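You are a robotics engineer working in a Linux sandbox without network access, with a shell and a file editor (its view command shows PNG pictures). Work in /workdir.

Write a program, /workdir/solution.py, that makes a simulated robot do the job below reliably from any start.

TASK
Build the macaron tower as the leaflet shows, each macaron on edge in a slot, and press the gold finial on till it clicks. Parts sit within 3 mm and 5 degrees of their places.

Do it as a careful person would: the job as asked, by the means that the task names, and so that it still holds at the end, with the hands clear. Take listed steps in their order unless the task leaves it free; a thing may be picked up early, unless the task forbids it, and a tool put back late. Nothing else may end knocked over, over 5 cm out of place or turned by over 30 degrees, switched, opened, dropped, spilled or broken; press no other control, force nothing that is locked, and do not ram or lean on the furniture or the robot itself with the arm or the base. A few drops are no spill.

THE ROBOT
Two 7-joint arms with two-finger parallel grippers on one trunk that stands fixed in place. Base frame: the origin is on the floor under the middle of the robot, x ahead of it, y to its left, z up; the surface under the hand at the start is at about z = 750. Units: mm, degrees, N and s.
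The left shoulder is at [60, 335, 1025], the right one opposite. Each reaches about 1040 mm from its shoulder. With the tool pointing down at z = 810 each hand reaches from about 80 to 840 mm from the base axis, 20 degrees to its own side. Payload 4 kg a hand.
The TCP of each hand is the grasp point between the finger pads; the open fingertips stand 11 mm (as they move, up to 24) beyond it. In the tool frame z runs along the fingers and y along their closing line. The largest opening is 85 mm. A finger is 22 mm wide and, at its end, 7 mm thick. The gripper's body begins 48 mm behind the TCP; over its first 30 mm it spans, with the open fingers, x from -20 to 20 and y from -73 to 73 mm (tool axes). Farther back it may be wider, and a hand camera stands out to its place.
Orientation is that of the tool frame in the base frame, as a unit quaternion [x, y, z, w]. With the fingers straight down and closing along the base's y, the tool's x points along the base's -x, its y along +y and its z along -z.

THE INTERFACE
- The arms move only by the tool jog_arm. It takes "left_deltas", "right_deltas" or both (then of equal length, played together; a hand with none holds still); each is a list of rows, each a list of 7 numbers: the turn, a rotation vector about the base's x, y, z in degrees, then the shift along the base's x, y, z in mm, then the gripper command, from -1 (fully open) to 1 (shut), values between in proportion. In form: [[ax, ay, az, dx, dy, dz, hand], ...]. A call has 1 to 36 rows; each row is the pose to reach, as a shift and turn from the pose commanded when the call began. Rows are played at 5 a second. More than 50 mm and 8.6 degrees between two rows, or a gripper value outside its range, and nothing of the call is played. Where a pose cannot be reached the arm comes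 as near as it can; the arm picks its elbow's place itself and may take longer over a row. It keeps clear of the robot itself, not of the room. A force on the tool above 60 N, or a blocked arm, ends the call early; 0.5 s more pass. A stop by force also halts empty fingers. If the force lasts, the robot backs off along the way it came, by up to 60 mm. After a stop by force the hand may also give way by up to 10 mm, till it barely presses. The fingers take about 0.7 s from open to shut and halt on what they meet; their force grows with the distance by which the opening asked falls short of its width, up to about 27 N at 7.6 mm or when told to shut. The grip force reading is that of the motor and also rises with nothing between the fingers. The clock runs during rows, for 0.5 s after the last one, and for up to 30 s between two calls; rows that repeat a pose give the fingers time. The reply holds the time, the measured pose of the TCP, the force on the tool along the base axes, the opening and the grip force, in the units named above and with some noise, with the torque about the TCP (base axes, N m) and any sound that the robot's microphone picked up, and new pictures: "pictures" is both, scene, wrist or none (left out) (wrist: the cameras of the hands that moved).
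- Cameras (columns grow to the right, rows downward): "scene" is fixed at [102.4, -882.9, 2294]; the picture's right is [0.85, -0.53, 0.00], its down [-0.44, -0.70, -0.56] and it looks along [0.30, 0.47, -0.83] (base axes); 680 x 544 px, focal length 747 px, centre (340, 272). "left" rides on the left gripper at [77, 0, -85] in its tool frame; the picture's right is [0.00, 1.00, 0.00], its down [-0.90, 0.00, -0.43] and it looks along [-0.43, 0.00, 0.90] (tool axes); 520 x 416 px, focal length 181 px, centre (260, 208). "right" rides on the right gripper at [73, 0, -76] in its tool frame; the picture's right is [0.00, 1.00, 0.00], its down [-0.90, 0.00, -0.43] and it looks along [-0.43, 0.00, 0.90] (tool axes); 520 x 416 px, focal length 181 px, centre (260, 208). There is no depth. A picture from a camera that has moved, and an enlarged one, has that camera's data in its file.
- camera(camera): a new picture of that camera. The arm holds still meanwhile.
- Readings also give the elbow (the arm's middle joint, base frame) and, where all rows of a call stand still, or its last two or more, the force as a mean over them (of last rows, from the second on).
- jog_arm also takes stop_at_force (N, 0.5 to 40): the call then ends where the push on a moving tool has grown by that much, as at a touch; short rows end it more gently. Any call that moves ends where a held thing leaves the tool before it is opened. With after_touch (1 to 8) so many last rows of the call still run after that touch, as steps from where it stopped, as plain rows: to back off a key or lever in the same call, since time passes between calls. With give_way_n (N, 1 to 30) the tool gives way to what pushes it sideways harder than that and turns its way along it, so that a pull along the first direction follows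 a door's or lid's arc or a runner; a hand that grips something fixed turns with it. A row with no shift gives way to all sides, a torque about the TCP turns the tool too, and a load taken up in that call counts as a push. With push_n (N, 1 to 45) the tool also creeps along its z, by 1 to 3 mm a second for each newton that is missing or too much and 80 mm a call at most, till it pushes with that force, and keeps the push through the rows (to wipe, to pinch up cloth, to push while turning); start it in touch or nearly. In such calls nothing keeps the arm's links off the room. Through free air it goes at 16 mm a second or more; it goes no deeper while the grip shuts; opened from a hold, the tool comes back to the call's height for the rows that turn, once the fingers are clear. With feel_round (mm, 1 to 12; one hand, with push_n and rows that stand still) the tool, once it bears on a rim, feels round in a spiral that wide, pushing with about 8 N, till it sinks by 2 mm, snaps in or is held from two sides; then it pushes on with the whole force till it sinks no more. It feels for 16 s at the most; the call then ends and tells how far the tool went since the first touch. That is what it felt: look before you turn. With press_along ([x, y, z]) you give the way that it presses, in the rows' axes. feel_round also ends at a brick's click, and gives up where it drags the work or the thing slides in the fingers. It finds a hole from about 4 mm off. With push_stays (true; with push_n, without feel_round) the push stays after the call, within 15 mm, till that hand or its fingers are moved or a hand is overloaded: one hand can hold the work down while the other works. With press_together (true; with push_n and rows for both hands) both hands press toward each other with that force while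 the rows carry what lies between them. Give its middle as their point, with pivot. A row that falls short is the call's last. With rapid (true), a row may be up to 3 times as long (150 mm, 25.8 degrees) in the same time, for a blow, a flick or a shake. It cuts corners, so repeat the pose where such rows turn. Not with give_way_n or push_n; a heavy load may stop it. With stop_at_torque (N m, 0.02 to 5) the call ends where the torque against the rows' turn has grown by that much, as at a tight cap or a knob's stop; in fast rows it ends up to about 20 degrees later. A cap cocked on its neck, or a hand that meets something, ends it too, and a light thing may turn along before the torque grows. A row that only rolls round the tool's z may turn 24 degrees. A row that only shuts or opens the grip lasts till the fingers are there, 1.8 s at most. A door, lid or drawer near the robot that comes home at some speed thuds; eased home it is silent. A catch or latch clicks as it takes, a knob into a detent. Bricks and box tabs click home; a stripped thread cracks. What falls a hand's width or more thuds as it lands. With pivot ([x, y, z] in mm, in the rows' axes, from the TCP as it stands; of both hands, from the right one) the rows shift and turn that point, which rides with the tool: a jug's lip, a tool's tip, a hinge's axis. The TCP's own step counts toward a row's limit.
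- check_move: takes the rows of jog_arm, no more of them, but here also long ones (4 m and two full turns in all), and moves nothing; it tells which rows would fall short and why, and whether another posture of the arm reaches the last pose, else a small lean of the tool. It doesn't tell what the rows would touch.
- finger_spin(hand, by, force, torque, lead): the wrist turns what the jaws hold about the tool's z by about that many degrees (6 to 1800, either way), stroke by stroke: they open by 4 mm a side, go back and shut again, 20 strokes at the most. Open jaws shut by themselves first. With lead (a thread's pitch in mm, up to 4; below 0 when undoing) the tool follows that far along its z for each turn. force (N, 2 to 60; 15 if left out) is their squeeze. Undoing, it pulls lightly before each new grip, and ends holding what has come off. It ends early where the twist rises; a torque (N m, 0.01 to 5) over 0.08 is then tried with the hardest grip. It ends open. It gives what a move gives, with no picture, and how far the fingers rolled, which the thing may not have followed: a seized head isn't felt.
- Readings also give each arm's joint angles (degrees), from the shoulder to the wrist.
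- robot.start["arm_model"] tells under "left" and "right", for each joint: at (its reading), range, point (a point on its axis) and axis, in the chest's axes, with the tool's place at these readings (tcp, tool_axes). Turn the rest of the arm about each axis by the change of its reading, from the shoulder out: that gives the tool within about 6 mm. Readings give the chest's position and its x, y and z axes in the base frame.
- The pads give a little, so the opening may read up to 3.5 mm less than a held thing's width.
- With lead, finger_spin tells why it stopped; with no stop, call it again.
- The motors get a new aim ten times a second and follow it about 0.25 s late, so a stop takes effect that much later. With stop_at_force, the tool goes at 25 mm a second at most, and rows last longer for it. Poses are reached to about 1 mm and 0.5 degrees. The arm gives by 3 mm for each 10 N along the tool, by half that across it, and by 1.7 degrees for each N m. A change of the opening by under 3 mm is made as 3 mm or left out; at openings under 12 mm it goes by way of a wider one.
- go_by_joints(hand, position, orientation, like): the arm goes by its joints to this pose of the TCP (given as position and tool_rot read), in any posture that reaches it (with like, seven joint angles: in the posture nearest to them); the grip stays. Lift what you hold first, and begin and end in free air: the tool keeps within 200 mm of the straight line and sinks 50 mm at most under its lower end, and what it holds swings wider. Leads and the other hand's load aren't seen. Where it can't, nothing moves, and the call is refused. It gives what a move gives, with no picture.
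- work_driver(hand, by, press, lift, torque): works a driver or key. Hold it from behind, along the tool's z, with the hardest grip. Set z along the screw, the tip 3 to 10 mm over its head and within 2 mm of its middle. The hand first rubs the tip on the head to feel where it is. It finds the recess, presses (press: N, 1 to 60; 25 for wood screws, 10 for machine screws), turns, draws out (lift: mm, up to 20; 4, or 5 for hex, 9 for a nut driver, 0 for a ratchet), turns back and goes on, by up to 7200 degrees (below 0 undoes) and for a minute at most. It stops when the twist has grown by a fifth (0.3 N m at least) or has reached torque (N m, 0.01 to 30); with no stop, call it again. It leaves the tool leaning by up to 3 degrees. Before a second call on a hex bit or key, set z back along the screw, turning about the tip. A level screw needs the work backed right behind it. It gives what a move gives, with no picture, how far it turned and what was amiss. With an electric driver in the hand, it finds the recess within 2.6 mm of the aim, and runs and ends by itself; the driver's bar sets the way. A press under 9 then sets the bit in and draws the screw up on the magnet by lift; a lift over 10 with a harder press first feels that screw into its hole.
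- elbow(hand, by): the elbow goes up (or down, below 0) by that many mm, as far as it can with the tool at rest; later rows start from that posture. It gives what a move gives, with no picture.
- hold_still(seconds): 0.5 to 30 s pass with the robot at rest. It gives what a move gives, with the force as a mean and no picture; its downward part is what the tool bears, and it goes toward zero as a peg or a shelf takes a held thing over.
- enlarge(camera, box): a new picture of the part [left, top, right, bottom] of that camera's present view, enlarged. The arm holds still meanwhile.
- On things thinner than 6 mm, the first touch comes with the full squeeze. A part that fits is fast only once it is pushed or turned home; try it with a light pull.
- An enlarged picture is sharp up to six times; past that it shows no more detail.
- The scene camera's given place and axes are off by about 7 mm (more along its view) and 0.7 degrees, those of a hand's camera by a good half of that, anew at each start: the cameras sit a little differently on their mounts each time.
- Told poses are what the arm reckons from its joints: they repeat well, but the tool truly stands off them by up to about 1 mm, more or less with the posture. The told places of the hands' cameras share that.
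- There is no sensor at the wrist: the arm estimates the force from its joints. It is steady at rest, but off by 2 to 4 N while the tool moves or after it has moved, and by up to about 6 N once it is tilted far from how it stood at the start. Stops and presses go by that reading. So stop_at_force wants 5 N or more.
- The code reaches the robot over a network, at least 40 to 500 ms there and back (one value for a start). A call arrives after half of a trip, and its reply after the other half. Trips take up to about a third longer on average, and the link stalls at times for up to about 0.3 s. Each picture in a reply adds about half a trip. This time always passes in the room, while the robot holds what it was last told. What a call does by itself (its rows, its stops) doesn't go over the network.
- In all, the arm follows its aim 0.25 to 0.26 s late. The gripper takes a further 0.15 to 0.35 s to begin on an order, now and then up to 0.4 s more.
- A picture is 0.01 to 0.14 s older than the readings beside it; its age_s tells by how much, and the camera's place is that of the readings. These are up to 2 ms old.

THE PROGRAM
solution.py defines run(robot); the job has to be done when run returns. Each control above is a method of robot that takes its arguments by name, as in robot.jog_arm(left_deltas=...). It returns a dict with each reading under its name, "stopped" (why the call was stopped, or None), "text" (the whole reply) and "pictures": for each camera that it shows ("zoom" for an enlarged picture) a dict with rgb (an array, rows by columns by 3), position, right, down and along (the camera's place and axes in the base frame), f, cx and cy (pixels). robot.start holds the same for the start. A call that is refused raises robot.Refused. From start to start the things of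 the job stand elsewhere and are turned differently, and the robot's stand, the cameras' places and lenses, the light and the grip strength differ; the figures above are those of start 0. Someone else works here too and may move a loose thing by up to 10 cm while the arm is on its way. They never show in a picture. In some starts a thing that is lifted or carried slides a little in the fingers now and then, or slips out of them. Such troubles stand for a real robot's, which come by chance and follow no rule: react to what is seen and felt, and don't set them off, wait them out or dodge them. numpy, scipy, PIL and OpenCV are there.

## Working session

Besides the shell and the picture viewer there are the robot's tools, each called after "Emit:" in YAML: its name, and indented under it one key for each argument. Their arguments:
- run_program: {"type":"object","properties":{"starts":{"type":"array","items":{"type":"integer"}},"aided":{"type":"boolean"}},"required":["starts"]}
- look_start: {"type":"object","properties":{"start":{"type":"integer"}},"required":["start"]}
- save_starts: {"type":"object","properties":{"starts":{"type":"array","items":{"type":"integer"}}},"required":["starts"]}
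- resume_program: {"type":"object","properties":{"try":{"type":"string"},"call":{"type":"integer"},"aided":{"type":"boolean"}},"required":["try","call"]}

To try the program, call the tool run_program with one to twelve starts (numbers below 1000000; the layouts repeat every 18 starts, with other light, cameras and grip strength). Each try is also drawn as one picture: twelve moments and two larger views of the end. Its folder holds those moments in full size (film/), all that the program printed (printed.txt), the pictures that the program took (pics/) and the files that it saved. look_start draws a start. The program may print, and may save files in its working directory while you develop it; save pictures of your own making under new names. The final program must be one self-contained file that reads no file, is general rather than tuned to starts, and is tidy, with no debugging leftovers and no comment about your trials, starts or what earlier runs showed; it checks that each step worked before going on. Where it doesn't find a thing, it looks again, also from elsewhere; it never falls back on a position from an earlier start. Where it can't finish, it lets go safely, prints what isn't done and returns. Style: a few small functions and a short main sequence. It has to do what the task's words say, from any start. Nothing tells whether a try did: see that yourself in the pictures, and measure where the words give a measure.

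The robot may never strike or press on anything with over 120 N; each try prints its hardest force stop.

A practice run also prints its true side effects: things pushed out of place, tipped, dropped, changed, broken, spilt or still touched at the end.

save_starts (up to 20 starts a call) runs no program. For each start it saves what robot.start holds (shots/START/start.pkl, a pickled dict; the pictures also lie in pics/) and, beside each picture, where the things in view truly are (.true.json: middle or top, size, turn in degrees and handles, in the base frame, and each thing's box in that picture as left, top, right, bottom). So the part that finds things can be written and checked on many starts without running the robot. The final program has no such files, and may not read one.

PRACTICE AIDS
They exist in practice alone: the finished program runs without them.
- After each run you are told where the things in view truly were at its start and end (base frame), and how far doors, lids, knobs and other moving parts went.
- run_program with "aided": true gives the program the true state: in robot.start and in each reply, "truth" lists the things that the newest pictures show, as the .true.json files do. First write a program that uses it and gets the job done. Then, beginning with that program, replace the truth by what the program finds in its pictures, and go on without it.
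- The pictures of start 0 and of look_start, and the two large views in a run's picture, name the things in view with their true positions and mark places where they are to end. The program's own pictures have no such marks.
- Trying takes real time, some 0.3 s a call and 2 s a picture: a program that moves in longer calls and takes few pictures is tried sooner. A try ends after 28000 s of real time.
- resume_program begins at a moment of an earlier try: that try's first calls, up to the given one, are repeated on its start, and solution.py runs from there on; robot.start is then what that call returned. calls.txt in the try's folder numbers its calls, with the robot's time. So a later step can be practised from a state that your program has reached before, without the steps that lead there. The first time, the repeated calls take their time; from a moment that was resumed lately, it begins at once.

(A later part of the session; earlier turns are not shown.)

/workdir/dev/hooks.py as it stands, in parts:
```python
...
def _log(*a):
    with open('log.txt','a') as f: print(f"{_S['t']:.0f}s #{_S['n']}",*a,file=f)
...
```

```bash
cd /workdir && cat >> dev/hooks.py <<'E'
import builtins as _b
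def print(*a,**k):
    if 'file' in k: return _b.print(*a,**k)
    _log('PRINT',*a)
    if not str(a[0]).startswith('Trying'): _b.print(str(a[0])[:50])
E
cat > dev/lg <<'E'
#!/bin/bash
# lg run from to [m]
awk -v a=$2 -v b=$3 '{n=substr($2,2)+0} n>=a && n<=b' /workdir/runs/$1/log.txt | grep -v ' SEE ' | if [ -z "$4" ]; then grep -v '#[0-9]*     '; else cat; fi | sed -E 's/^[0-9]+s //; s/ +/ /g; s/ cpu [0-9.]+//; s/ q \[[^]]*\] elb -?[0-9]+//; s/ macaron//' | cut -c1-${W:-170}
E
chmod +x dev/lg; for s in 2 4 5 8 13 14; do echo S$s $(grep -m2 TROUBLE runs/015_start$s/log.txt | cut -c1-70); done; sed -n '/CHOOSE finial/,$p' runs/015_start4/log.txt | grep -m1 -o '#[0-9]*'; dev/lg 015_start4 670 701 m
```

```text
S2 622s #491 TROUBLE no small tier is in sight and within reach 647s #523 TROUBLE no small tier is in sight and within reach
S4 457s #310 TROUBLE the fingers missed the large tier 1034s #698 TROUBLE the finial did not click
S5 159s #128 TROUBLE stopped in row 2 (left hand): the held thing left th 177s #146 TROUBLE the purple macaron is not in its place
S8 585s #478 TROUBLE no small tier is in sight and within reach 611s #501 TROUBLE no small tier is in sight and within reach
S13 160s #131 TROUBLE stopped in row 3 (left hand): the held thing left th 279s #226 TROUBLE the purple macaron is not in its place
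S14 331s #285 TROUBLE the column slipped out of the fingers 389s #353 TROUBLE the column did not go in
#658
#671 FIT check_grip 0.93 75 d [ 0.3 -0.4 0.1 0.4 0.6 -0.4] finial [823.8 -89.3 809. ] tilt 86.3 az -127
#671 PLAN_DELIVERY lean 40 camz -0.65 head -85
#672 jog r [ 809.3 -107.9 1047.4] F [-0.3, -0.7, -3.6] gap 31.3 29.4 
#673 REFUSED go_by_joints it found no way there; nothing moved {'position': array([ 584., -66., 1047.]), 'like': array([ 7., 36., 0., 69., -42., 78., -81.])}
#674 go_ r [ 699.9 -79.2 1040.3] F [1.6, -0.2, -4.5] gap 31.3 29.3 
#675 go_ r [ 584.6 -65.6 1046.8] F [1.5, 0.4, -3.7] gap 31.3 28.9 
#676 jog r [ 583.5 -66.1 1035.2] F [1.0, -0.7, -3.4] gap 31.3 29.2 
#678 FIT check_tower 0.61 196 d [-1.5 1.8 0.1 0. 0. -1. ] small tier [575. -1.5 906.1] tilt 0.1 az -76 yaw 169.9 | err [-1. 0.5 0.1] tyaw 21.0 ttilt 0 dyaw -1.1
#680 FIT check_grip 0.92 77 d [-0.1 0.3 -0.9 -0.9 -1.6 0.8] finial [ 582. -57.3 1012.1] tilt 2.4 az -50
#681 jog r [575.9 -10.1 992.2] F [0.0, -0.1, -2.9] gap 31.3 29.5 
#682 jog r [576.8 -9.6 991.9] F [0.2, 0.0, -2.9] gap 31.3 30.1 
#684 FIT check_grip 0.96 75 d [-0. 0.1 -0.4 -0. -0.5 0. ] finial [575.9 -1.6 968.8] tilt 0.7 az -68
#685 jog r [574.9 -9.2 980.5] F [0.0, 0.8, -2.8] gap 31.3 29.0 9 
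#686 jog r [576. -9.4 965.9] F [0.6, 0.2, 1.2] gap 31.3 30.0 8 
#686 LOWER short 2.5 off [ 0.1 -0. 2.5 0. -0.1 0.2]
#687 jog r [576.2 -9.3 963.3] F [0.3, 0.5, -2.4] gap 44.0 0.0 
#688 jog r [ 576.3 -10.3 1008.6] F [1.1, -0.3, -3.0] gap 44.0 0.2 
#689 jog r [ 577.7 -58.9 1067.5] F [1.1, 0.8, -4.5] gap 44.0 0.0 
#691 FIT put_on_tower 0.96 83 d [ 0.2 0.6 0.9 -1. -0. -0. ] finial [575.2 -1.2 941.6] tilt 0.9 az 89
#692 jog r [ 577.9 -58.5 1083.9] F [1.1, 0.0, -3.8] gap 44.0 0.2 
#693 go_ r [ 578. 1.7 1085.2] F [0.0, 0.3, -1.2] gap 44.0 0.0 
#694 jog r [ 578.4 1.6 1024.2] F [-0.2, -1.2, 0.6] gap 44.0 0.0 
#695 jog r [ 578.3 1.7 1024.5] F [-0.1, -1.4, 0.7] gap 0.0 24.0 
#696 jog r [ 578.5 1.4 1004.6] F [-0.2, -0.8, 0.5] gap 0.0 23.7 9 
#697 jog r [579.9 2.7 995.1] F [-0.7, -1.4, 14.4] gap 0.0 20.3 36 
#698 jog r [ 577.5 0.7 1012.5] F [-0.1, -1.4, -0.3] gap 0.0 24.3 
#698 TROUBLE the finial did not click
#699 jog r [ 577.2 0.8 1085.1] F [-0.8, -1.0, -0.8] gap 0.0 24.2 
#700 go_ r [ 369.9 -369.9 1084.6] F [0.2, -0.1, 0.4] gap 0.0 24.1 
#701 jog r [ 370.1 -369.7 1080.2] F [0.4, -0.2, 0.7] gap 0.0 24.4 
```

```bash
cd /workdir && dev/lg 015_start5 118 128 m; dev/lg 015_start5 129 190 | head -14; echo; dev/lg 015_start13 124 131 m;  dev/lg 015_start13 132 226 | tail -9; echo; dev/lg 015_start14 272 285 m; dev/lg 015_start14 286 353; grep SEE runs/015_start14/log.txt | grep -E 'column|finial' | tail -8 | cut -c1-150
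```

```text
#118 go_ r [ 369.8 -370.4 1080. ] F [-0.3, 2.7, -1.0] gap 85.1 0.2 
#119 go_ l [568.4 289. 934.4] F [1.8, -0.6, 0.6] gap 85.1 0.1 
#120 jog l [567.6 290.3 875.6] F [0.0, 0.0, 0.0] gap 85.1 0.1 
#121 jog l [567.6 290.3 875.8] F [-0.1, 0.0, 0.0] gap 39.6 0.1 
#123 FIT pick 0.86 86 d [ 0.1 0.8 0. 0. -0. 3.6] purple [568.3 290.3 780. ] tilt 90.0 az 80 | err [-0.7 0.3 0. ] tyaw -10.0 ttilt 90
#124 jog l [568.7 290.4 840.2] F [0.0, 0.6, 0.0] gap 39.6 0.1 
#125 jog l [567.8 289.8 817.7] F [0.9, -0.2, 0.6] gap 39.6 0.1 9 
#126 jog l [569.1 290.2 800.2] F [1.4, -0.1, 0.6] gap 39.6 0.0 8 
#126 LOWER short -0.2 off [ 0.8 -0.1 -0.2 0.2 -0.1 0.1]
#127 jog l [568.8 290.6 800.4] F [2.1, -0.2, -0.7] gap 23.1 32.4 
#128 jog l [568.4 290.4 817.9] F [1.1, -1.0, -1.6] gap 24.4 0.0 stopped in row 2 (left hand): the held thing left the tool; the commanded pose is now the measured one {'s
#128 TROUBLE stopped in row 2 (left hand): the held thing left the tool; the commanded pose is now the measured one
#128 PLAN_DELIVERY lean 5 camz 0.08 head -68
#133 FIT check_tower 0.86 205 d [-1.2 -1. 0.1 0. -0. 0.1] base [648.8 0.3 773.7] tilt 0.1 az -94 yaw -176.2 | err [-0.2 0.3 0.7] tyaw -86.0 ttilt 0 dyaw -0.2
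#135 FIT check_grip 0.02 58 d [ 0.2 0. 0.2 -0. 0. 0. ] purple [629.2 53.7 889.1] tilt 89.8 az 22 | err [ 8.2 -109.3 109.1] tyaw -10.0 ttilt 90
#139 FIT check_grip 0.00 59 d [ 0. 0. 0. 0. -0. 0.] purple [623.5 65.2 812.4] tilt 90.2 az 22 | err [ 2.5 -97.8 32.4] tyaw -10.0 ttilt 90
#141 LOWER short -0.0 off [ 0.2 0. -0. 0.2 0.1 0.1]
#146 FIT put_on_tower 0.00 86 d [0. 0. 0. 0. 0. 0.] purple [622.8 65.2 784.4] tilt 90.0 az 22 | err [ 1.8 -97.8 4.4] tyaw -10.0 ttilt 90
#146 TROUBLE the purple is not in its place
#185 SURVEY missing []
#185 CHOOSE purple left cost 1.07 seat 4 at [620.6 162.4 780. ] lean 0 camz 0.00 head -9 width 26 depth 3.2

#124 jog l [561.7 115.1 876. ] F [-1.0, -0.7, 1.6] gap 85.0 0.1 
#125 jog l [561.7 115.1 876.2] F [-1.0, -0.6, 1.5] gap 40.6 0.1 
#127 FIT pick 0.92 86 d [ 0.6 0.5 0. 0. -0. 0.3] purple [563. 115.3 780. ] tilt 90.0 az 85 | err [1. 0.3 0. ] tyaw -5.0 ttilt 90
#128 jog l [563. 115.7 840.2] F [-1.0, -1.6, 1.1] gap 40.6 0.0 
#129 jog l [563.2 114.4 817.5] F [0.1, -0.4, 2.3] gap 40.6 0.0 9 
#130 jog l [562.8 115.8 800. ] F [-0.7, -1.7, 1.3] gap 40.6 0.1 8 
#130 LOWER short -0.4 off [-0.2 0.5 -0.4 -0.5 0. 0.3]
#131 jog l [562.8 115.8 800.1] F [-0.7, -1.7, 1.5] gap 27.7 0.1 stopped in row 3 (left hand): the held thing left the tool; the commanded pose is now the measured one {'s
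#131 TROUBLE stopped in row 3 (left hand): the held thing left the tool; the commanded pose is now the measured one
#204 LOWER short 0.4 off [-0.1 -0.5 0.4 -0.2 0.2 -0.2]
#208 FIT check_grip 0.32 64 d [ 0.9 -0.2 2.4 -0.6 0. -0.4] purple [562.9 116.4 822.7] tilt 90.6 az 86 | err [ 0.9 0.4 42.7] tyaw -5.0 ttilt 90
#208 PLAN_DELIVERY lean 10 camz 0.17 head -76
#213 FIT check_tower 0.85 206 d [ 2.3 1.1 -0.2 0. -0. 0.1] base [723.6 44.5 773.5] tilt 0.1 az -73 yaw 176.3 | err [0.6 0.5 0.5] tyaw -94.0 ttilt 0 dyaw 0.3
#215 FIT check_grip 0.00 64 d [-0. 0. -0. -0. 0. 0.] purple [704.2 107.1 881.7] tilt 90.1 az 14 | err [142.2 -8.9 101.7] tyaw -5.0 ttilt 90
#219 FIT check_grip 0.00 64 d [ 0. 0. 0. 0. -0. 0.] purple [705.8 112.7 812.7] tilt 90.0 az 14 | err [143.8 -3.3 32.7] tyaw -5.0 ttilt 90
#221 LOWER short -0.9 off [ 0.5 0.6 -0.9 -0.3 0.1 0.1]
#226 FIT put_on_tower 0.00 86 d [0. 0. 0. 0. 0. 0.] purple [706.4 112.3 784.2] tilt 90.0 az 14 | err [144.4 -3.7 4.2] tyaw -5.0 ttilt 90
#226 TROUBLE the purple is not in its place

#272 FIT put_on_tower 0.91 93 d [ 1.2 -0. 0.5 0.3 0.3 -0.1] purple [747.8 137.3 784.6] tilt 90.4 az -56 | err [-0.2 -0.7 0.6] tyaw 34.0 ttilt 90
#272 CHOOSE column left cost 0.29 seat 0 at [466.5 396.3 776. ] lean 15 camz -0.26 head 4 width 26 depth 10.0
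#273 go_ l [484.1 397.4 935. ] F [1.4, 1.5, -0.4] gap 37.6 0.2 
#274 jog l [483.9 397.6 862. ] F [3.4, 1.3, -0.4] gap 37.6 0.1 
#275 jog l [483.8 397.7 862. ] F [3.4, 1.2, -0.4] gap 40.5 0.1 
#277 FIT pick 1.00 67 d [ 0.1 0.5 0. -0. -0. -2. ] column [466.5 396.8 776.5] tilt 0.0 az 170 | err [ 0.5 -0.2 0.5] tyaw -176.0 ttilt 0
#278 jog l [470.7 397.1 829.4] F [3.0, -0.7, 0.2] gap 40.5 0.1 
#279 jog l [469.8 397.1 806. ] F [2.0, 1.5, -0.3] gap 40.5 0.1 9 
#280 jog l [470.4 396.4 790. ] F [2.7, 0.1, -1.1] gap 40.5 0.1 8 
#280 LOWER short 0.8 off [ 0.3 -0.5 0.8 0. -0. 0. ]
#281 jog l [470.4 396.4 790.1] F [2.2, 0.6, 1.6] gap 26.0 22.1 
#282 jog l [470.5 396.8 834.9] F [1.6, -0.7, -2.5] gap 26.0 22.3 
#284 FIT check_grip 0.90 61 d [-1. 0.5 0.7 -0.3 2.6 0.1] column [465.5 396.6 820.9] tilt 2.6 az 176 | err [-0.5 -0.4 -0.1] tyaw -176.0 ttilt 0
#284 PLAN_DELIVERY lean 17 camz -0.30 head 89
#285 jog l [470.4 396.7 910.9] F [1.9, 1.5, -1.6] gap 14.7 0.0 stopped in row 4 (left hand): the held thing left the tool; the commanded pose is now the measured one {'st
#285 TROUBLE the column slipped out of the fingers
#327 SURVEY missing []
#327 CHOOSE column right cost 0.43 seat 0 at [ 809.9 -108.4 776. ] lean 20 camz 0.34 head 16 width 26 depth 10.0
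#332 FIT pick 0.90 49 d [ -1.1 0.7 0. 0. -0. -10.2] column [ 808.8 -107.7 776.5] tilt 0.0 az -76 | err [-0.2 0.3 0.5] tyaw 68.0 ttilt 0
#335 LOWER short 0.3 off [ 0.2 -0.1 0.3 0.2 0.1 0. ]
#339 FIT check_grip 0.84 37 d [-1.4 -0.1 -0.2 -0.1 -5.4 -0. ] column [ 807.3 -107.7 820.8] tilt 5.5 az 6 | err [-1.7 -0.7 -0.2] tyaw 68.0 ttilt 0
#339 PLAN_DELIVERY lean 26 camz 0.43 head 63
#344 FIT check_tower 0.62 220 d [-0.7 1.1 -0.1 0. 0. -0.5] base [688.1 98.9 773.3] tilt 0.1 az -135 yaw 177.9 | err [-0.9 0.9 0.3] tyaw -92.0 ttilt 0 dyaw -0.1
#346 FIT check_grip 1.00 33 d [ 0.1 -0.1 -0.3 -0.1 -7.4 -0.1] column [642.8 6.9 868.1] tilt 7.2 az 66 | err [-1.2 -1.1 0.1] tyaw 127.0 ttilt 5
#350 FIT check_grip 1.00 34 d [-0.1 0. -0.3 0. -0.3 -0. ] column [688.2 98.4 839.5] tilt 0.5 az 104 | err [-0.8 -1.6 0.5] tyaw 127.0 ttilt 13
#352 LOWER short 15.0 off [ 0.5 0.3 15. 0.2 -0. 0. ]
#353 TROUBLE the column did not go in
#353 PLAN_DELIVERY lean 33 camz 0.54 head 73
114s #99 SEE 1.00 91 column [ 809.8 -108.2  776.5] tilt 0.0 az -36 | err [ 0.8 -0.2  0.5] tyaw 68.0 ttilt 0
114s #100 SEE 1.00 68 column [466.5 396.3 776.5] tilt 0.0 az -46 | err [ 0.5 -0.7  0.5] tyaw -176.0 ttilt 0
134s #121 SEE 0.96 83 finial [ 477.  -349.8  764.6] tilt 86.0 az 179
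336s #302 SEE 1.00 90 column [ 809.9 -108.4  776.5] tilt 0.0 az -40 | err [ 0.9 -0.4  0.5] tyaw 68.0 ttilt 0
342s #319 SEE 1.00 70 column [447.3 424.4 763. ] tilt 90.0 az 126 | err [ 0.3 -0.6 -0. ] tyaw -144.0 ttilt 90
355s #327 SEE 0.96 83 finial [ 476.8 -349.5  764.6] tilt 86.0 az 179
```

```bash
cd /workdir && wc -l src/*.py dev/hooks.py && cat src/a_geometry.py src/b_parts.py
```

```text
   81 src/a_geometry.py
   87 src/b_parts.py
  171 src/c_seeing.py
  127 src/d_arm.py
  102 src/e_plan.py
  336 src/f_job.py
   82 dev/hooks.py
  986 total
"""Builds the macaron tower, guided by the hand cameras. Units: mm, degrees, N. Poses are 4 x 4 matrices."""
import itertools
from dataclasses import dataclass

import cv2
import numpy as np
from scipy.ndimage import map_coordinates, maximum_filter
from scipy.optimize import linear_sum_assignment
from scipy.spatial.transform import Rotation

X, Y, Z = np.eye(3)
TABLE = 750.0
AREA = (330, 1010), (-660, 660)  # where on the table to look for parts


class Trouble(Exception):
    """A step did not come off."""


# ---------------------------------------------------------------- geometry

def unit(v):
    return v / (np.linalg.norm(v, axis=-1, keepdims=True) + 1e-9)


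def dot(a, b):
    return np.sum(a * b, axis=-1)


def twist(a, b, axis):
    """The angle from a to b about the axis."""
    return np.degrees(np.arctan2(dot(np.cross(a, b), axis), dot(a, b)))


def frame(axes=np.eye(3), origin=np.zeros(3)):
    pose = np.zeros(np.broadcast_shapes(np.shape(axes)[:-2], np.shape(origin)[:-1]) + (4, 4))
    pose[..., :3, :3], pose[..., :3, 3], pose[..., 3, 3] = axes, origin, 1
    return pose


def shift(by):
    return frame(origin=by)


def turn(axis, degrees):
    return frame(Rotation.from_rotvec(np.multiply.outer(degrees, axis), degrees=True).as_matrix())


def nudged(pose, by):
    """The pose shifted by by[:3] and turned about its own origin by by[3:], both along the outer axes."""
    return frame(Rotation.from_rotvec(by[3:], degrees=True).as_matrix() @ pose[:3, :3], pose[:3, 3] + by[:3])


def offset(start, end):
    """The nudge that takes one pose to the other."""
    return np.r_[end[:3, 3] - start[:3, 3], Rotation.from_matrix(end[:3, :3] @ start[:3, :3].T).as_rotvec(degrees=True)]


def apply(pose, points):
    return points @ pose[:3, :3].T + pose[:3, 3]


def circle(radius, height, count=48):
    angles = np.linspace(0, 2 * np.pi, count, endpoint=False)
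    return np.c_[radius * np.cos(angles), radius * np.sin(angles), np.full(count, height)]


def solid(*profile):
    """Points on a convex body of revolution, from its (radius, height) profile."""
    return np.vstack([circle(radius, height) for radius, height in profile])


def box(xs, ys, zs, spacing=np.inf):
    """A grid of points that fills a box; by default its corners."""
    ticks = [np.linspace(a, b, 2 + int(abs(b - a) / spacing)) for a, b in (xs, ys, zs)]
    return np.stack(np.meshgrid(*ticks), -1).reshape(-1, 3)


inverse = np.linalg.inv


# ---------------------------------------------------------------- the parts

HUB, PEG, STOREY = 20, 13, 64  # over a plate's face: its hub, the peg on that, and the next plate
SEAT, THICKNESS = 20, 26  # a macaron's radius and thickness
RACK, WALL = 10, 16  # the height of a rack's floor, and of a slot's side walls
SLOT_WALLS = [sides for way in (1, -1) for sides in [((-14, 14), (15 * way, 18.5 * way), (0, WALL)), ((18 * way, 21 * way), (-14, 14), (0, 12))]]


@dataclass(eq=False)
class Kind:
    name: str
    colour: str
    solids: list  # convex pieces about the part's z
    grip: float  # where on that axis the fingers take it
    width: float  # its diameter there
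    stances: list  # ways to rest on the table, the handiest first: (tilt of its axis, height of its grip point)
    drop: float = 0  # how far it may fall into its place
    slots: int = 0  # plates only: the slots, their distance from the middle, and the radius of the gold ring
    slot_radius: float = 0
    ring: float = 0


@dataclass(eq=False)
class Part:
    kind: Kind
    pose: np.ndarray

    def bodies(self):
        return [apply(self.pose, body) for body in self.kind.solids]

    def grip_point(self):
        return apply(self.pose, self.kind.grip * Z)


def macaron(colour):
    shell = [(20.4, 3), (20.4, 5.5), (19.8, 8), (17.7, 10.5), (12, 12.7), (5, 13.5)]
    body = solid(*shell, *[(radius, -height) for radius, height in shell])
    return Kind(f"{colour} macaron", colour, [body], 0, 2 * SEAT, [(90, SEAT), (0, THICKNESS / 2)], drop=4)


def plate(name, foot, slots, slot_radius, ring):
    """A plate's origin is the middle of its face, and its x points at a slot."""
    solids = [solid((ring + 1.5, -4), (ring + 1.5, 0)), solid((15, 0), (15, HUB)), solid((7.5, HUB), (7.5, HUB + PEG))]
    return Kind(name, "ring", solids, HUB, 30, [(0, foot + HUB)], slots=slots, slot_radius=slot_radius, ring=ring)


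PURPLE, TEAL, WHITE = MACARONS = [macaron(colour) for colour in ("purple", "teal", "white")]
BASE = plate("base", 14.2, 5, 70, 95.5)
LARGE = plate("large tier", 4.2, 4, 55, 79.5)
SMALL = plate("small tier", 4.2, 3, 40, 64.4)
COLUMN = Kind("column", "gold", [solid((12.4, 0), (12.4, 40)), solid((7.3, 40), (7.3, 51), (5.8, 53))],
              26, 26, [(0, 26), (90, 13)])
BALL = solid(*[(15.5 * np.cos(angle), 42.5 + 15.5 * np.sin(angle)) for angle in np.linspace(-1.5, 1.5, 15)])
FINIAL = Kind("finial", "gold", [solid((12.5, 0), (12.5, 18.5), (11.5, 19.5)), solid((7, 19.5), (6.5, 30)), BALL],
              42.5, 31, [(0, 42.5), (86, 15.5)])
LEAFLET = [BASE] + [PURPLE] * 5 + [COLUMN, LARGE] + [TEAL] * 4 + [COLUMN, SMALL] + [WHITE] * 3 + [FINIAL]


def slot_frames(kind):
    return turn(Z, np.arange(kind.slots) * 360 / kind.slots) @ shift(kind.slot_radius * X)


def resting(kind, stance, spot, heading):
    """The pose of a part at rest in this stance, with its grip point over a spot on the table."""
    tilt, height = stance
    return shift(np.r_[spot[:2], TABLE + height]) @ turn(Z, heading) @ turn(Y, tilt) @ shift(-kind.grip * Z)


def look_alikes(kind):
    """The turns after which a part looks the same."""
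    spins = turn(Z, np.arange(0, 360, 360 / kind.slots if kind.slots else 5))
    return np.r_[spins, spins @ turn(X, 180)] if kind in MACARONS else spins


def finger_tip(gap):
    """How far the fingertips stand beyond the TCP."""
    return 24 - 13 * max(0, (gap - 15) / 70) ** 2


def hand_boxes(gap, opened):
    """Boxes in the tool frame that the hand fills between two openings: six for the fingers, then body, camera and wrist."""
    tip, near, far = finger_tip(gap), gap / 2, opened / 2
    finger = [(11, far + 7.5, tip - 12, tip), (11.5, far + 14, tip - 38, tip - 12), (20, far + 34, -75, tip - 38)]
    boxes = [((-x, x), (side * near, side * y), (z0, z1)) for x, y, z0, z1 in finger for side in (1, -1)]
    return boxes + [((-62, 45), (-60, 60), (-130, -62)), ((50, 108), (-25, 25), (-130, -68)), ((-52, 90), (-55, 55), (-200, -130))]
```

```bash
cd /workdir && cat src/c_seeing.py src/d_arm.py
```

```text
# ---------------------------------------------------------------- seeing

def ramp(value, low, high):
    return np.clip((value - low) / (high - low), 0, 1)


# How much a pixel looks like each thing, from its brightness and its red-blue and green-magenta tints (the table: 1, 0, 0).
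LOOKS = {
    "purple": lambda light, warm, green: ramp(-green, .08, .28) * ramp(-warm, -.1, .05),
    "teal": lambda light, warm, green: ramp(-warm, .1, .4) * ramp(green, .05, .15),
    "white": lambda light, warm, green: ramp(warm * light, .04, .085) * ramp(-warm, -.36, -.22) * ramp(-abs(green), -.09, -.05),
    "gold": lambda light, warm, green: ramp(warm * np.sqrt(light), .1, .4) * ramp(green - .06 * warm, .015, .05),
    "wood": lambda light, warm, green: ramp(warm, .2, .4) * ramp(-abs(green - .03), -.11, -.05),
    "ring": lambda light, warm, green: ramp(warm, 0, .6),
    "wall": lambda light, warm, green: 4 * np.log(light),
}


class View:
    """A hand camera's picture. The mount's error and the table's colour are taken out; hidden bodies are masked."""

    def __init__(self, picture, eye, grey, hidden):
        axes = Rotation.from_matrix(np.c_[picture["right"], picture["down"], picture["along"]]).as_matrix()
        self.pose = frame(axes, picture["position"]) @ eye
        self.focal, self.centre = picture["f"], np.array([picture["cx"], picture["cy"]])
        self.rgb = cv2.GaussianBlur(np.float32(picture["rgb"]), (0, 0), 1) / grey
        self.maps = {"clear": np.ones(self.rgb.shape[:2], np.float32)}
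        for body in hidden:
            cv2.fillConvexPoly(self.maps["clear"], cv2.convexHull(np.int32(self.project(body))), 0)

    def depth(self, points):
        return np.maximum((points - self.pose[:3, 3]) @ self.pose[:3, 2], 5)

    def project(self, points):
        return self.centre + self.focal * (points - self.pose[:3, 3]) @ self.pose[:3, :2] / self.depth(points)[..., None]

    def sample(self, name, pixels):
        if name not in self.maps:
            red, green, blue = np.moveaxis(self.rgb, -1, 0)
            light = (red + green + blue) / 3 + .05
            self.maps[name] = LOOKS[name](light, (red - blue) / light, (green - (red + blue) / 2) / light)
        return map_coordinates(self.maps[name], [pixels[..., 1] - .5, pixels[..., 0] - .5], order=1)


def silhouette(view, kind, pose):
    """Points and tangents along a part's outline as this view sees it, in the part's frame."""
    shadows = [np.float32(view.project(apply(pose, body))) for body in kind.solids]
    hulls = [cv2.convexHull(shadow, returnPoints=False)[:, 0] for shadow in shadows]
    found = []
    for body, shadow, hull in zip(kind.solids, shadows, hulls):
        loop = np.r_[hull, hull[0]]
        run = np.r_[0, np.cumsum(np.linalg.norm(np.diff(shadow[loop], axis=0), axis=1))]
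        stops = np.arange(0, run[-1], 2 * view.focal / view.depth(pose[:3, 3]))
        points, ahead = (np.stack([np.interp(stops + d, run, c) for c in body[loop].T], 1) for d in (0, .1))
        for point, next_point, pixel in zip(points, ahead, view.project(apply(pose, points))):
            if all(s is shadow or cv2.pointPolygonTest(s[h], tuple(pixel), True) < -3 for s, h in zip(shadows, hulls)):
                found.append((point, unit(next_point - point)))
    return np.array(found).reshape(-1, 2, 3).transpose(1, 0, 2)


def lines(view, kind, pose):
    """What shows where a part is: (look, pattern across the line, its half width, points, tangents) for each line."""
    if kind.slots:
        ring = circle(kind.ring, 0, 160)
        crests = [np.linspace((-9, y, WALL), (9, y, WALL), 6) for y in (-16.3, 16.3)]
        walls = np.array([apply(slot, crest) for slot in slot_frames(kind) for crest in crests])
        return [("ring", "ridge", 2.6, ring, unit(np.cross(Z, ring))),
                ("wall", "ridge", 1.6, walls.reshape(-1, 3), unit(np.gradient(walls, axis=1)).reshape(-1, 3))]
    found = [(kind.colour, "edge", .8, *silhouette(view, kind, pose))]
    if kind in MACARONS:
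        filling = circle(20, 0, 72)
        facing = dot(unit(filling), unit(apply(inverse(pose), view.pose[:3, 3]) - filling)) > .35
        found.append((kind.colour, "groove", 4, filling[facing], unit(np.cross(Z, filling[facing]))))
    return found


def match(view, kind, pose, reach):
    """Searches across the part's lines. Gives their points, the pixels found, the normals (mm a pixel) and the hits."""
    found, steps = [], np.linspace(-reach, reach, 41)
    for look, pattern, half, points, tangents in lines(view, kind, pose):
        pixels = view.project(apply(pose, points))
        normals = unit(view.project(apply(pose, points + tangents)) - pixels) @ [[0, -1], [1, 0]]
        scale = view.focal / view.depth(apply(pose, points))[:, None]
        def across(name, by):
            return view.sample(name, pixels[:, None] + ((steps + by) * scale)[..., None] * normals[:, None])
        before, middle, after = across(look, -half), across(look, 0), across(look, half)
        response = {"edge": before - after, "ridge": middle - np.maximum(before, after),
                    "groove": np.minimum(before, after) - middle}[pattern]
        best = np.argmax(response * (1 - .4 * (steps / reach) ** 2), 1)
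        peak = response[np.arange(len(best)), best]
        weight = np.maximum(response - .5 * peak[:, None], 1e-9) * (abs(steps - steps[best, None]) < half + .3)
        pixels = pixels + (weight @ steps / weight.sum(1))[:, None] * scale * normals
        seen = across("clear", 0)[:, 10:31].min(1) > .5
        found.append([column[seen] for column in (points, pixels, normals / scale, peak > .12)])
    return [np.concatenate(column) for column in zip(*found)]


def misses(view, pose, matched):
    """How far the lines' points lie off what was found, in mm."""
    points, pixels, normals, hits = matched
    return dot(view.project(apply(pose, points)) - pixels, normals)[hits]


def solve(errors, guess, spreads, tolerance):
    """A robust Gauss-Newton step on parameters that are expected within these spreads of zero."""
    error = errors(guess)
    slopes = np.stack([(errors(guess + .01 * e) - error) / .01 for e in np.eye(len(guess))], 1)
    prior, step = 1 / np.square(spreads), np.zeros(len(guess))
    for _ in range(8):
        weighted = slopes.T / (1 + ((error + slopes @ step) / tolerance) ** 2)
        step = -np.linalg.solve(weighted @ slopes + np.diag(prior), weighted @ error + prior * guess)
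    return guess + step


def fit(view, kind, pose, spreads, axes=np.eye(4)):
    """Fits a part near this pose; spreads is its leeway along and about the axes. Gives the pose and the share that agrees."""
    def posed(by):
        return axes @ nudged(inverse(axes) @ pose @ shift(kind.grip * Z), by) @ shift(-kind.grip * Z)
    by = np.zeros(6)
    for reach in (9, 7, 5, 3, 2, 2):
        matched = match(view, kind, posed(by), reach)
        by = solve(lambda b: misses(view, posed(b), matched), by, spreads, reach / 5)
    return posed(by), np.sum(abs(misses(view, posed(by), matched)) < .8) / max(len(matched[0]), 30)


def from_above(view, look, height, cell=2):
    """A look as a map of the level plane at this height, with the places of its cells."""
    places = np.stack(np.meshgrid(*[np.arange(*span, cell) for span in AREA], [height], indexing="ij"), -1)[:, :, 0]
    pixels = view.project(places)
    return np.float32(view.sample(look, pixels) * view.sample("clear", pixels)), places


def blobs(view, colour):
    """Places where something of this colour and about a macaron's size may be, the likeliest first."""
    chart, places = from_above(view, colour, TABLE + 28)
    chart = cv2.GaussianBlur(chart, (0, 0), 4.5) - cv2.GaussianBlur(chart, (0, 0), 14)
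    peaks = (chart == maximum_filter(chart, 17)) & (chart > .2)
    return places[peaks][np.argsort(-chart[peaks])]


def find_racks(view):
    """The outlines of the wooden racks, or of as much of them as is in view."""
    chart, places = from_above(view, "wood", TABLE + RACK)
    contours, _ = cv2.findContours(np.uint8(chart > .5), cv2.RETR_EXTERNAL, cv2.CHAIN_APPROX_SIMPLE)
    hulls = [cv2.convexHull(contour)[:, 0] for contour in contours]
    return [places[hull[:, 1], hull[:, 0]] for hull in hulls if cv2.contourArea(hull) > 1200]


def stands_out(view, part):
    """Whether the part is in full view and its colour ends at its outline."""
    outline = view.project(apply(part.pose, silhouette(view, part.kind, part.pose)[0]))
    inside, outside = (view.sample(part.kind.colour, outline + by * (outline - outline.mean(0))) for by in (-.4, .3))
    return view.sample("clear", outline).mean() > .9 and np.mean(inside - outside) > .4


def likeliest_ring(view, kind, height):
    chart, places = from_above(view, "ring", height)
    ridges = np.minimum(cv2.morphologyEx(chart, cv2.MORPH_TOPHAT, np.ones((5, 5))), .15)
    radii = 2 * np.hypot(*np.mgrid[-56:57, -56:57])
    pattern = np.exp(-((radii - kind.ring) / 3) ** 2) - .5 * np.exp(-((abs(radii - kind.ring) - 8) / 3) ** 2)
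    votes = cv2.filter2D(ridges, -1, np.float32(pattern), borderType=cv2.BORDER_CONSTANT)
    return places[np.unravel_index(votes.argmax(), votes.shape)]


def best_fit(view, guesses, spreads):
    """Fits each guessed part and gives the one that agrees best, with its share."""
    fits = [(guess.kind, *fit(view, guess.kind, guess.pose, spreads)) for guess in guesses]
    kind, pose, share = max(fits, key=lambda found: found[2])
    return Part(kind, pose), share


# ---------------------------------------------------------------- the arms

def pointing(position, heading, lean=0):
    """A tool pose that points down, then leans toward its camera, which lies toward the heading."""
    return shift(np.asarray(position, float)) @ turn(Z, heading) @ turn(Y, -np.asarray(lean)) @ turn(X, 180)


class Arm:
    def __init__(self, robot, side):
        self.robot, self.side = robot, side
        self.mirror = np.array([1, 1 if side == "left" else -1, 1])
        self.model, self.chest = robot.start["arm_model"][side], np.array(robot.start["chest position"])
        root, shoulder, _, elbow, _, wrist, _ = np.array(self.model["point"])
        self.shoulder = np.r_[root[:2], shoulder[2]] + self.chest
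        self.links = np.linalg.norm([elbow - shoulder, wrist - elbow, self.model["tcp"] - wrist], axis=1)
        self.eye, self.grey = np.eye(4), None  # the camera's error on its mount, and the table's colour in it
        self.held = None  # a part, with its pose in the tool frame
        self.opening, self.clicked = 85, False
        self.read(robot.start)

    def read(self, reply):
        self.pose = frame(Rotation.from_quat(reply[f"{self.side}_tool_rot"]).as_matrix(), reply[f"{self.side}_position"])
        self.gap, self.stopped = reply[f"{self.side}_finger_gap"], reply.get("stopped")
        self.clicked |= "click" in reply.get("text", "")

    def wrist(self, poses):
        return poses[..., :3, 3] - self.links[2] * poses[..., :3, 2]

    def joints(self, poses):
        """The joint angles for these tool poses with the elbow straight up, away from the wall."""
        upper, fore, _ = self.links
        _, closing, tool = np.moveaxis(poses[..., :3, :3] * self.mirror[:, None] * self.mirror, -1, 0)
        span = (self.wrist(poses) - self.shoulder) * self.mirror
        reach, ahead = np.linalg.norm(span, axis=-1, keepdims=True), unit(span)
        cosine = np.clip((upper ** 2 + reach ** 2 - fore ** 2) / (2 * upper * reach), -.9999, .9999)
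        hinge = unit(np.cross(Z, ahead))
        arm = cosine * ahead + np.sqrt(1 - cosine ** 2) * np.cross(ahead, hinge)
        forearm = unit(span - upper * arm)
        knuckle = unit(np.cross(forearm, tool))
        return np.stack([twist(hinge, Y, Z), twist(Z, arm, hinge), 0 * reach[..., 0], twist(arm, forearm, hinge),
                         twist(hinge, knuckle, forearm), twist(forearm, tool, knuckle), twist(knuckle, -closing, tool)], -1)

    def pose_at(self, joints):
        pose = frame(np.transpose(self.model["tool_axes"]), self.model["tcp"])
        for point, axis, by in list(zip(self.model["point"], self.model["axis"], joints - self.model["at"]))[::-1]:
            pose = shift(point) @ turn(axis, by) @ shift(-np.array(point)) @ pose
        return shift(self.chest) @ pose

    def strain(self, poses):
        """How near these poses bring the arm to its limits: under 1 at ease, infinite beyond them."""
        used = abs(self.joints(poses) - [0, 45, 0, 80, 0, 64, 0]) / [70, 55, 1, 56, 140, 46, 160]
        inboard = self.wrist(poses) @ (Y * self.mirror) < (450 if self.side == "left" else 620)
        return np.where((used.max(-1) < 1) & inboard, np.sum(used ** 6, -1) + .1 * np.sum(used ** 2, -1), np.inf)

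    def within_reach(self, pose):
        """The pose, drawn toward the shoulder if the arm would be stretched."""
        span = self.wrist(pose) - self.shoulder
        excess = np.hypot(*span[:2]) - np.sqrt(max((sum(self.links[:2]) - 28) ** 2 - span[2] ** 2, 0))
        return shift(-max(excess, 0) * unit(span * [1, 1, 0])) @ pose

    def jog(self, pose, step=30, **options):
        """Goes straight to the pose; tells whether a touch that was asked for ended the move."""
        way = offset(self.pose, pose)
        count = int(min(34, 1 + max(np.linalg.norm(way[:3]) / step, np.linalg.norm(way[3:]) / 6)))
        rows = [[*way[3:] * share, *way[:3] * share, 1 - 2 * self.opening / 85] for share in [*np.arange(1, count + 1) / count, 1]]
        return self.order(self.robot.jog_arm, **{f"{self.side}_deltas": np.array(rows).tolist()}, **options)

    def order(self, control, **arguments):
        self.read(control(**arguments))
        if self.held and self.gap < 20:
            name, self.held = self.held.kind.name, None
            raise Trouble(f"the {name} slipped out of the fingers")
        if self.stopped and "stop_at_force" not in arguments:
            raise Trouble(self.stopped)
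        return bool(self.stopped)

    def rise(self, height):
        if self.pose[2, 3] < height - 3:
            self.jog(self.within_reach(shift((height - self.pose[2, 3]) * Z) @ self.pose))

    def swing(self, pose, splits=2):
        """Goes to the pose by the joints; where that is refused, in shorter stages."""
        joints = self.joints(pose)
        try:
            self.order(self.robot.go_by_joints, hand=self.side, position=pose[:3, 3].tolist(), like=joints.tolist(),
                       orientation=Rotation.from_matrix(pose[:3, :3]).as_quat().tolist())
        except self.robot.Refused:
            if splits:
                self.swing(self.pose_at((self.joints(self.pose) + joints) / 2), splits - 1)
                self.swing(pose, splits - 1)
            else:
                self.jog(pose)

    def travel(self, pose, height):
        """Goes to the pose from above, crossing the table no lower than this height."""
        over = self.within_reach(shift(max(height - pose[2, 3], 0) * Z) @ pose)
        self.rise(height)
        self.swing(over)
        if np.linalg.norm(offset(self.pose, pose)) > 3:
            self.jog(pose)

    def fingers(self, opening):
        self.opening = opening
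        self.order(self.robot.jog_arm, **{f"{self.side}_deltas": [[0] * 6 + [1 - 2 * opening / 85]] * 3})

    def view(self, picture, masked=True):
        hidden = [apply(self.pose, box(*sides)) for sides in hand_boxes(self.gap, self.gap)[:6]]
        hidden.append(apply(self.pose, box((-40, 24), (-45, 45), (-75, -45))))
        if self.held and masked:
            hidden += [apply(self.pose, body) for body in self.held.bodies()]
        return View(picture, self.eye, self.grey, hidden)

    def look(self):
        self.picture = self.robot.camera(camera=self.side)["pictures"][self.side]
        return self.view(self.picture)

    def look_at(self, part, masked=True):
        """An enlarged view of the place of a part; look() comes first."""
        wide, size = self.view(self.picture), np.array(self.picture["rgb"].shape[1::-1])
        pixels, margin = wide.project(np.vstack(part.bodies())), 20 * wide.focal / wide.depth(part.pose[:3, 3])
        low, high = np.clip([pixels.min(0) - margin, pixels.max(0) + margin], 0, size)
        half = size / 2 * np.clip(max((high - low) / size), 1 / 6, .98)
        middle = np.clip((low + high) / 2, half, size - half)
        corners = [int(round(value)) for value in (*middle - half, *middle + half)]
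        return self.view(self.robot.enlarge(camera=self.side, box=corners)["pictures"]["zoom"], masked)
```

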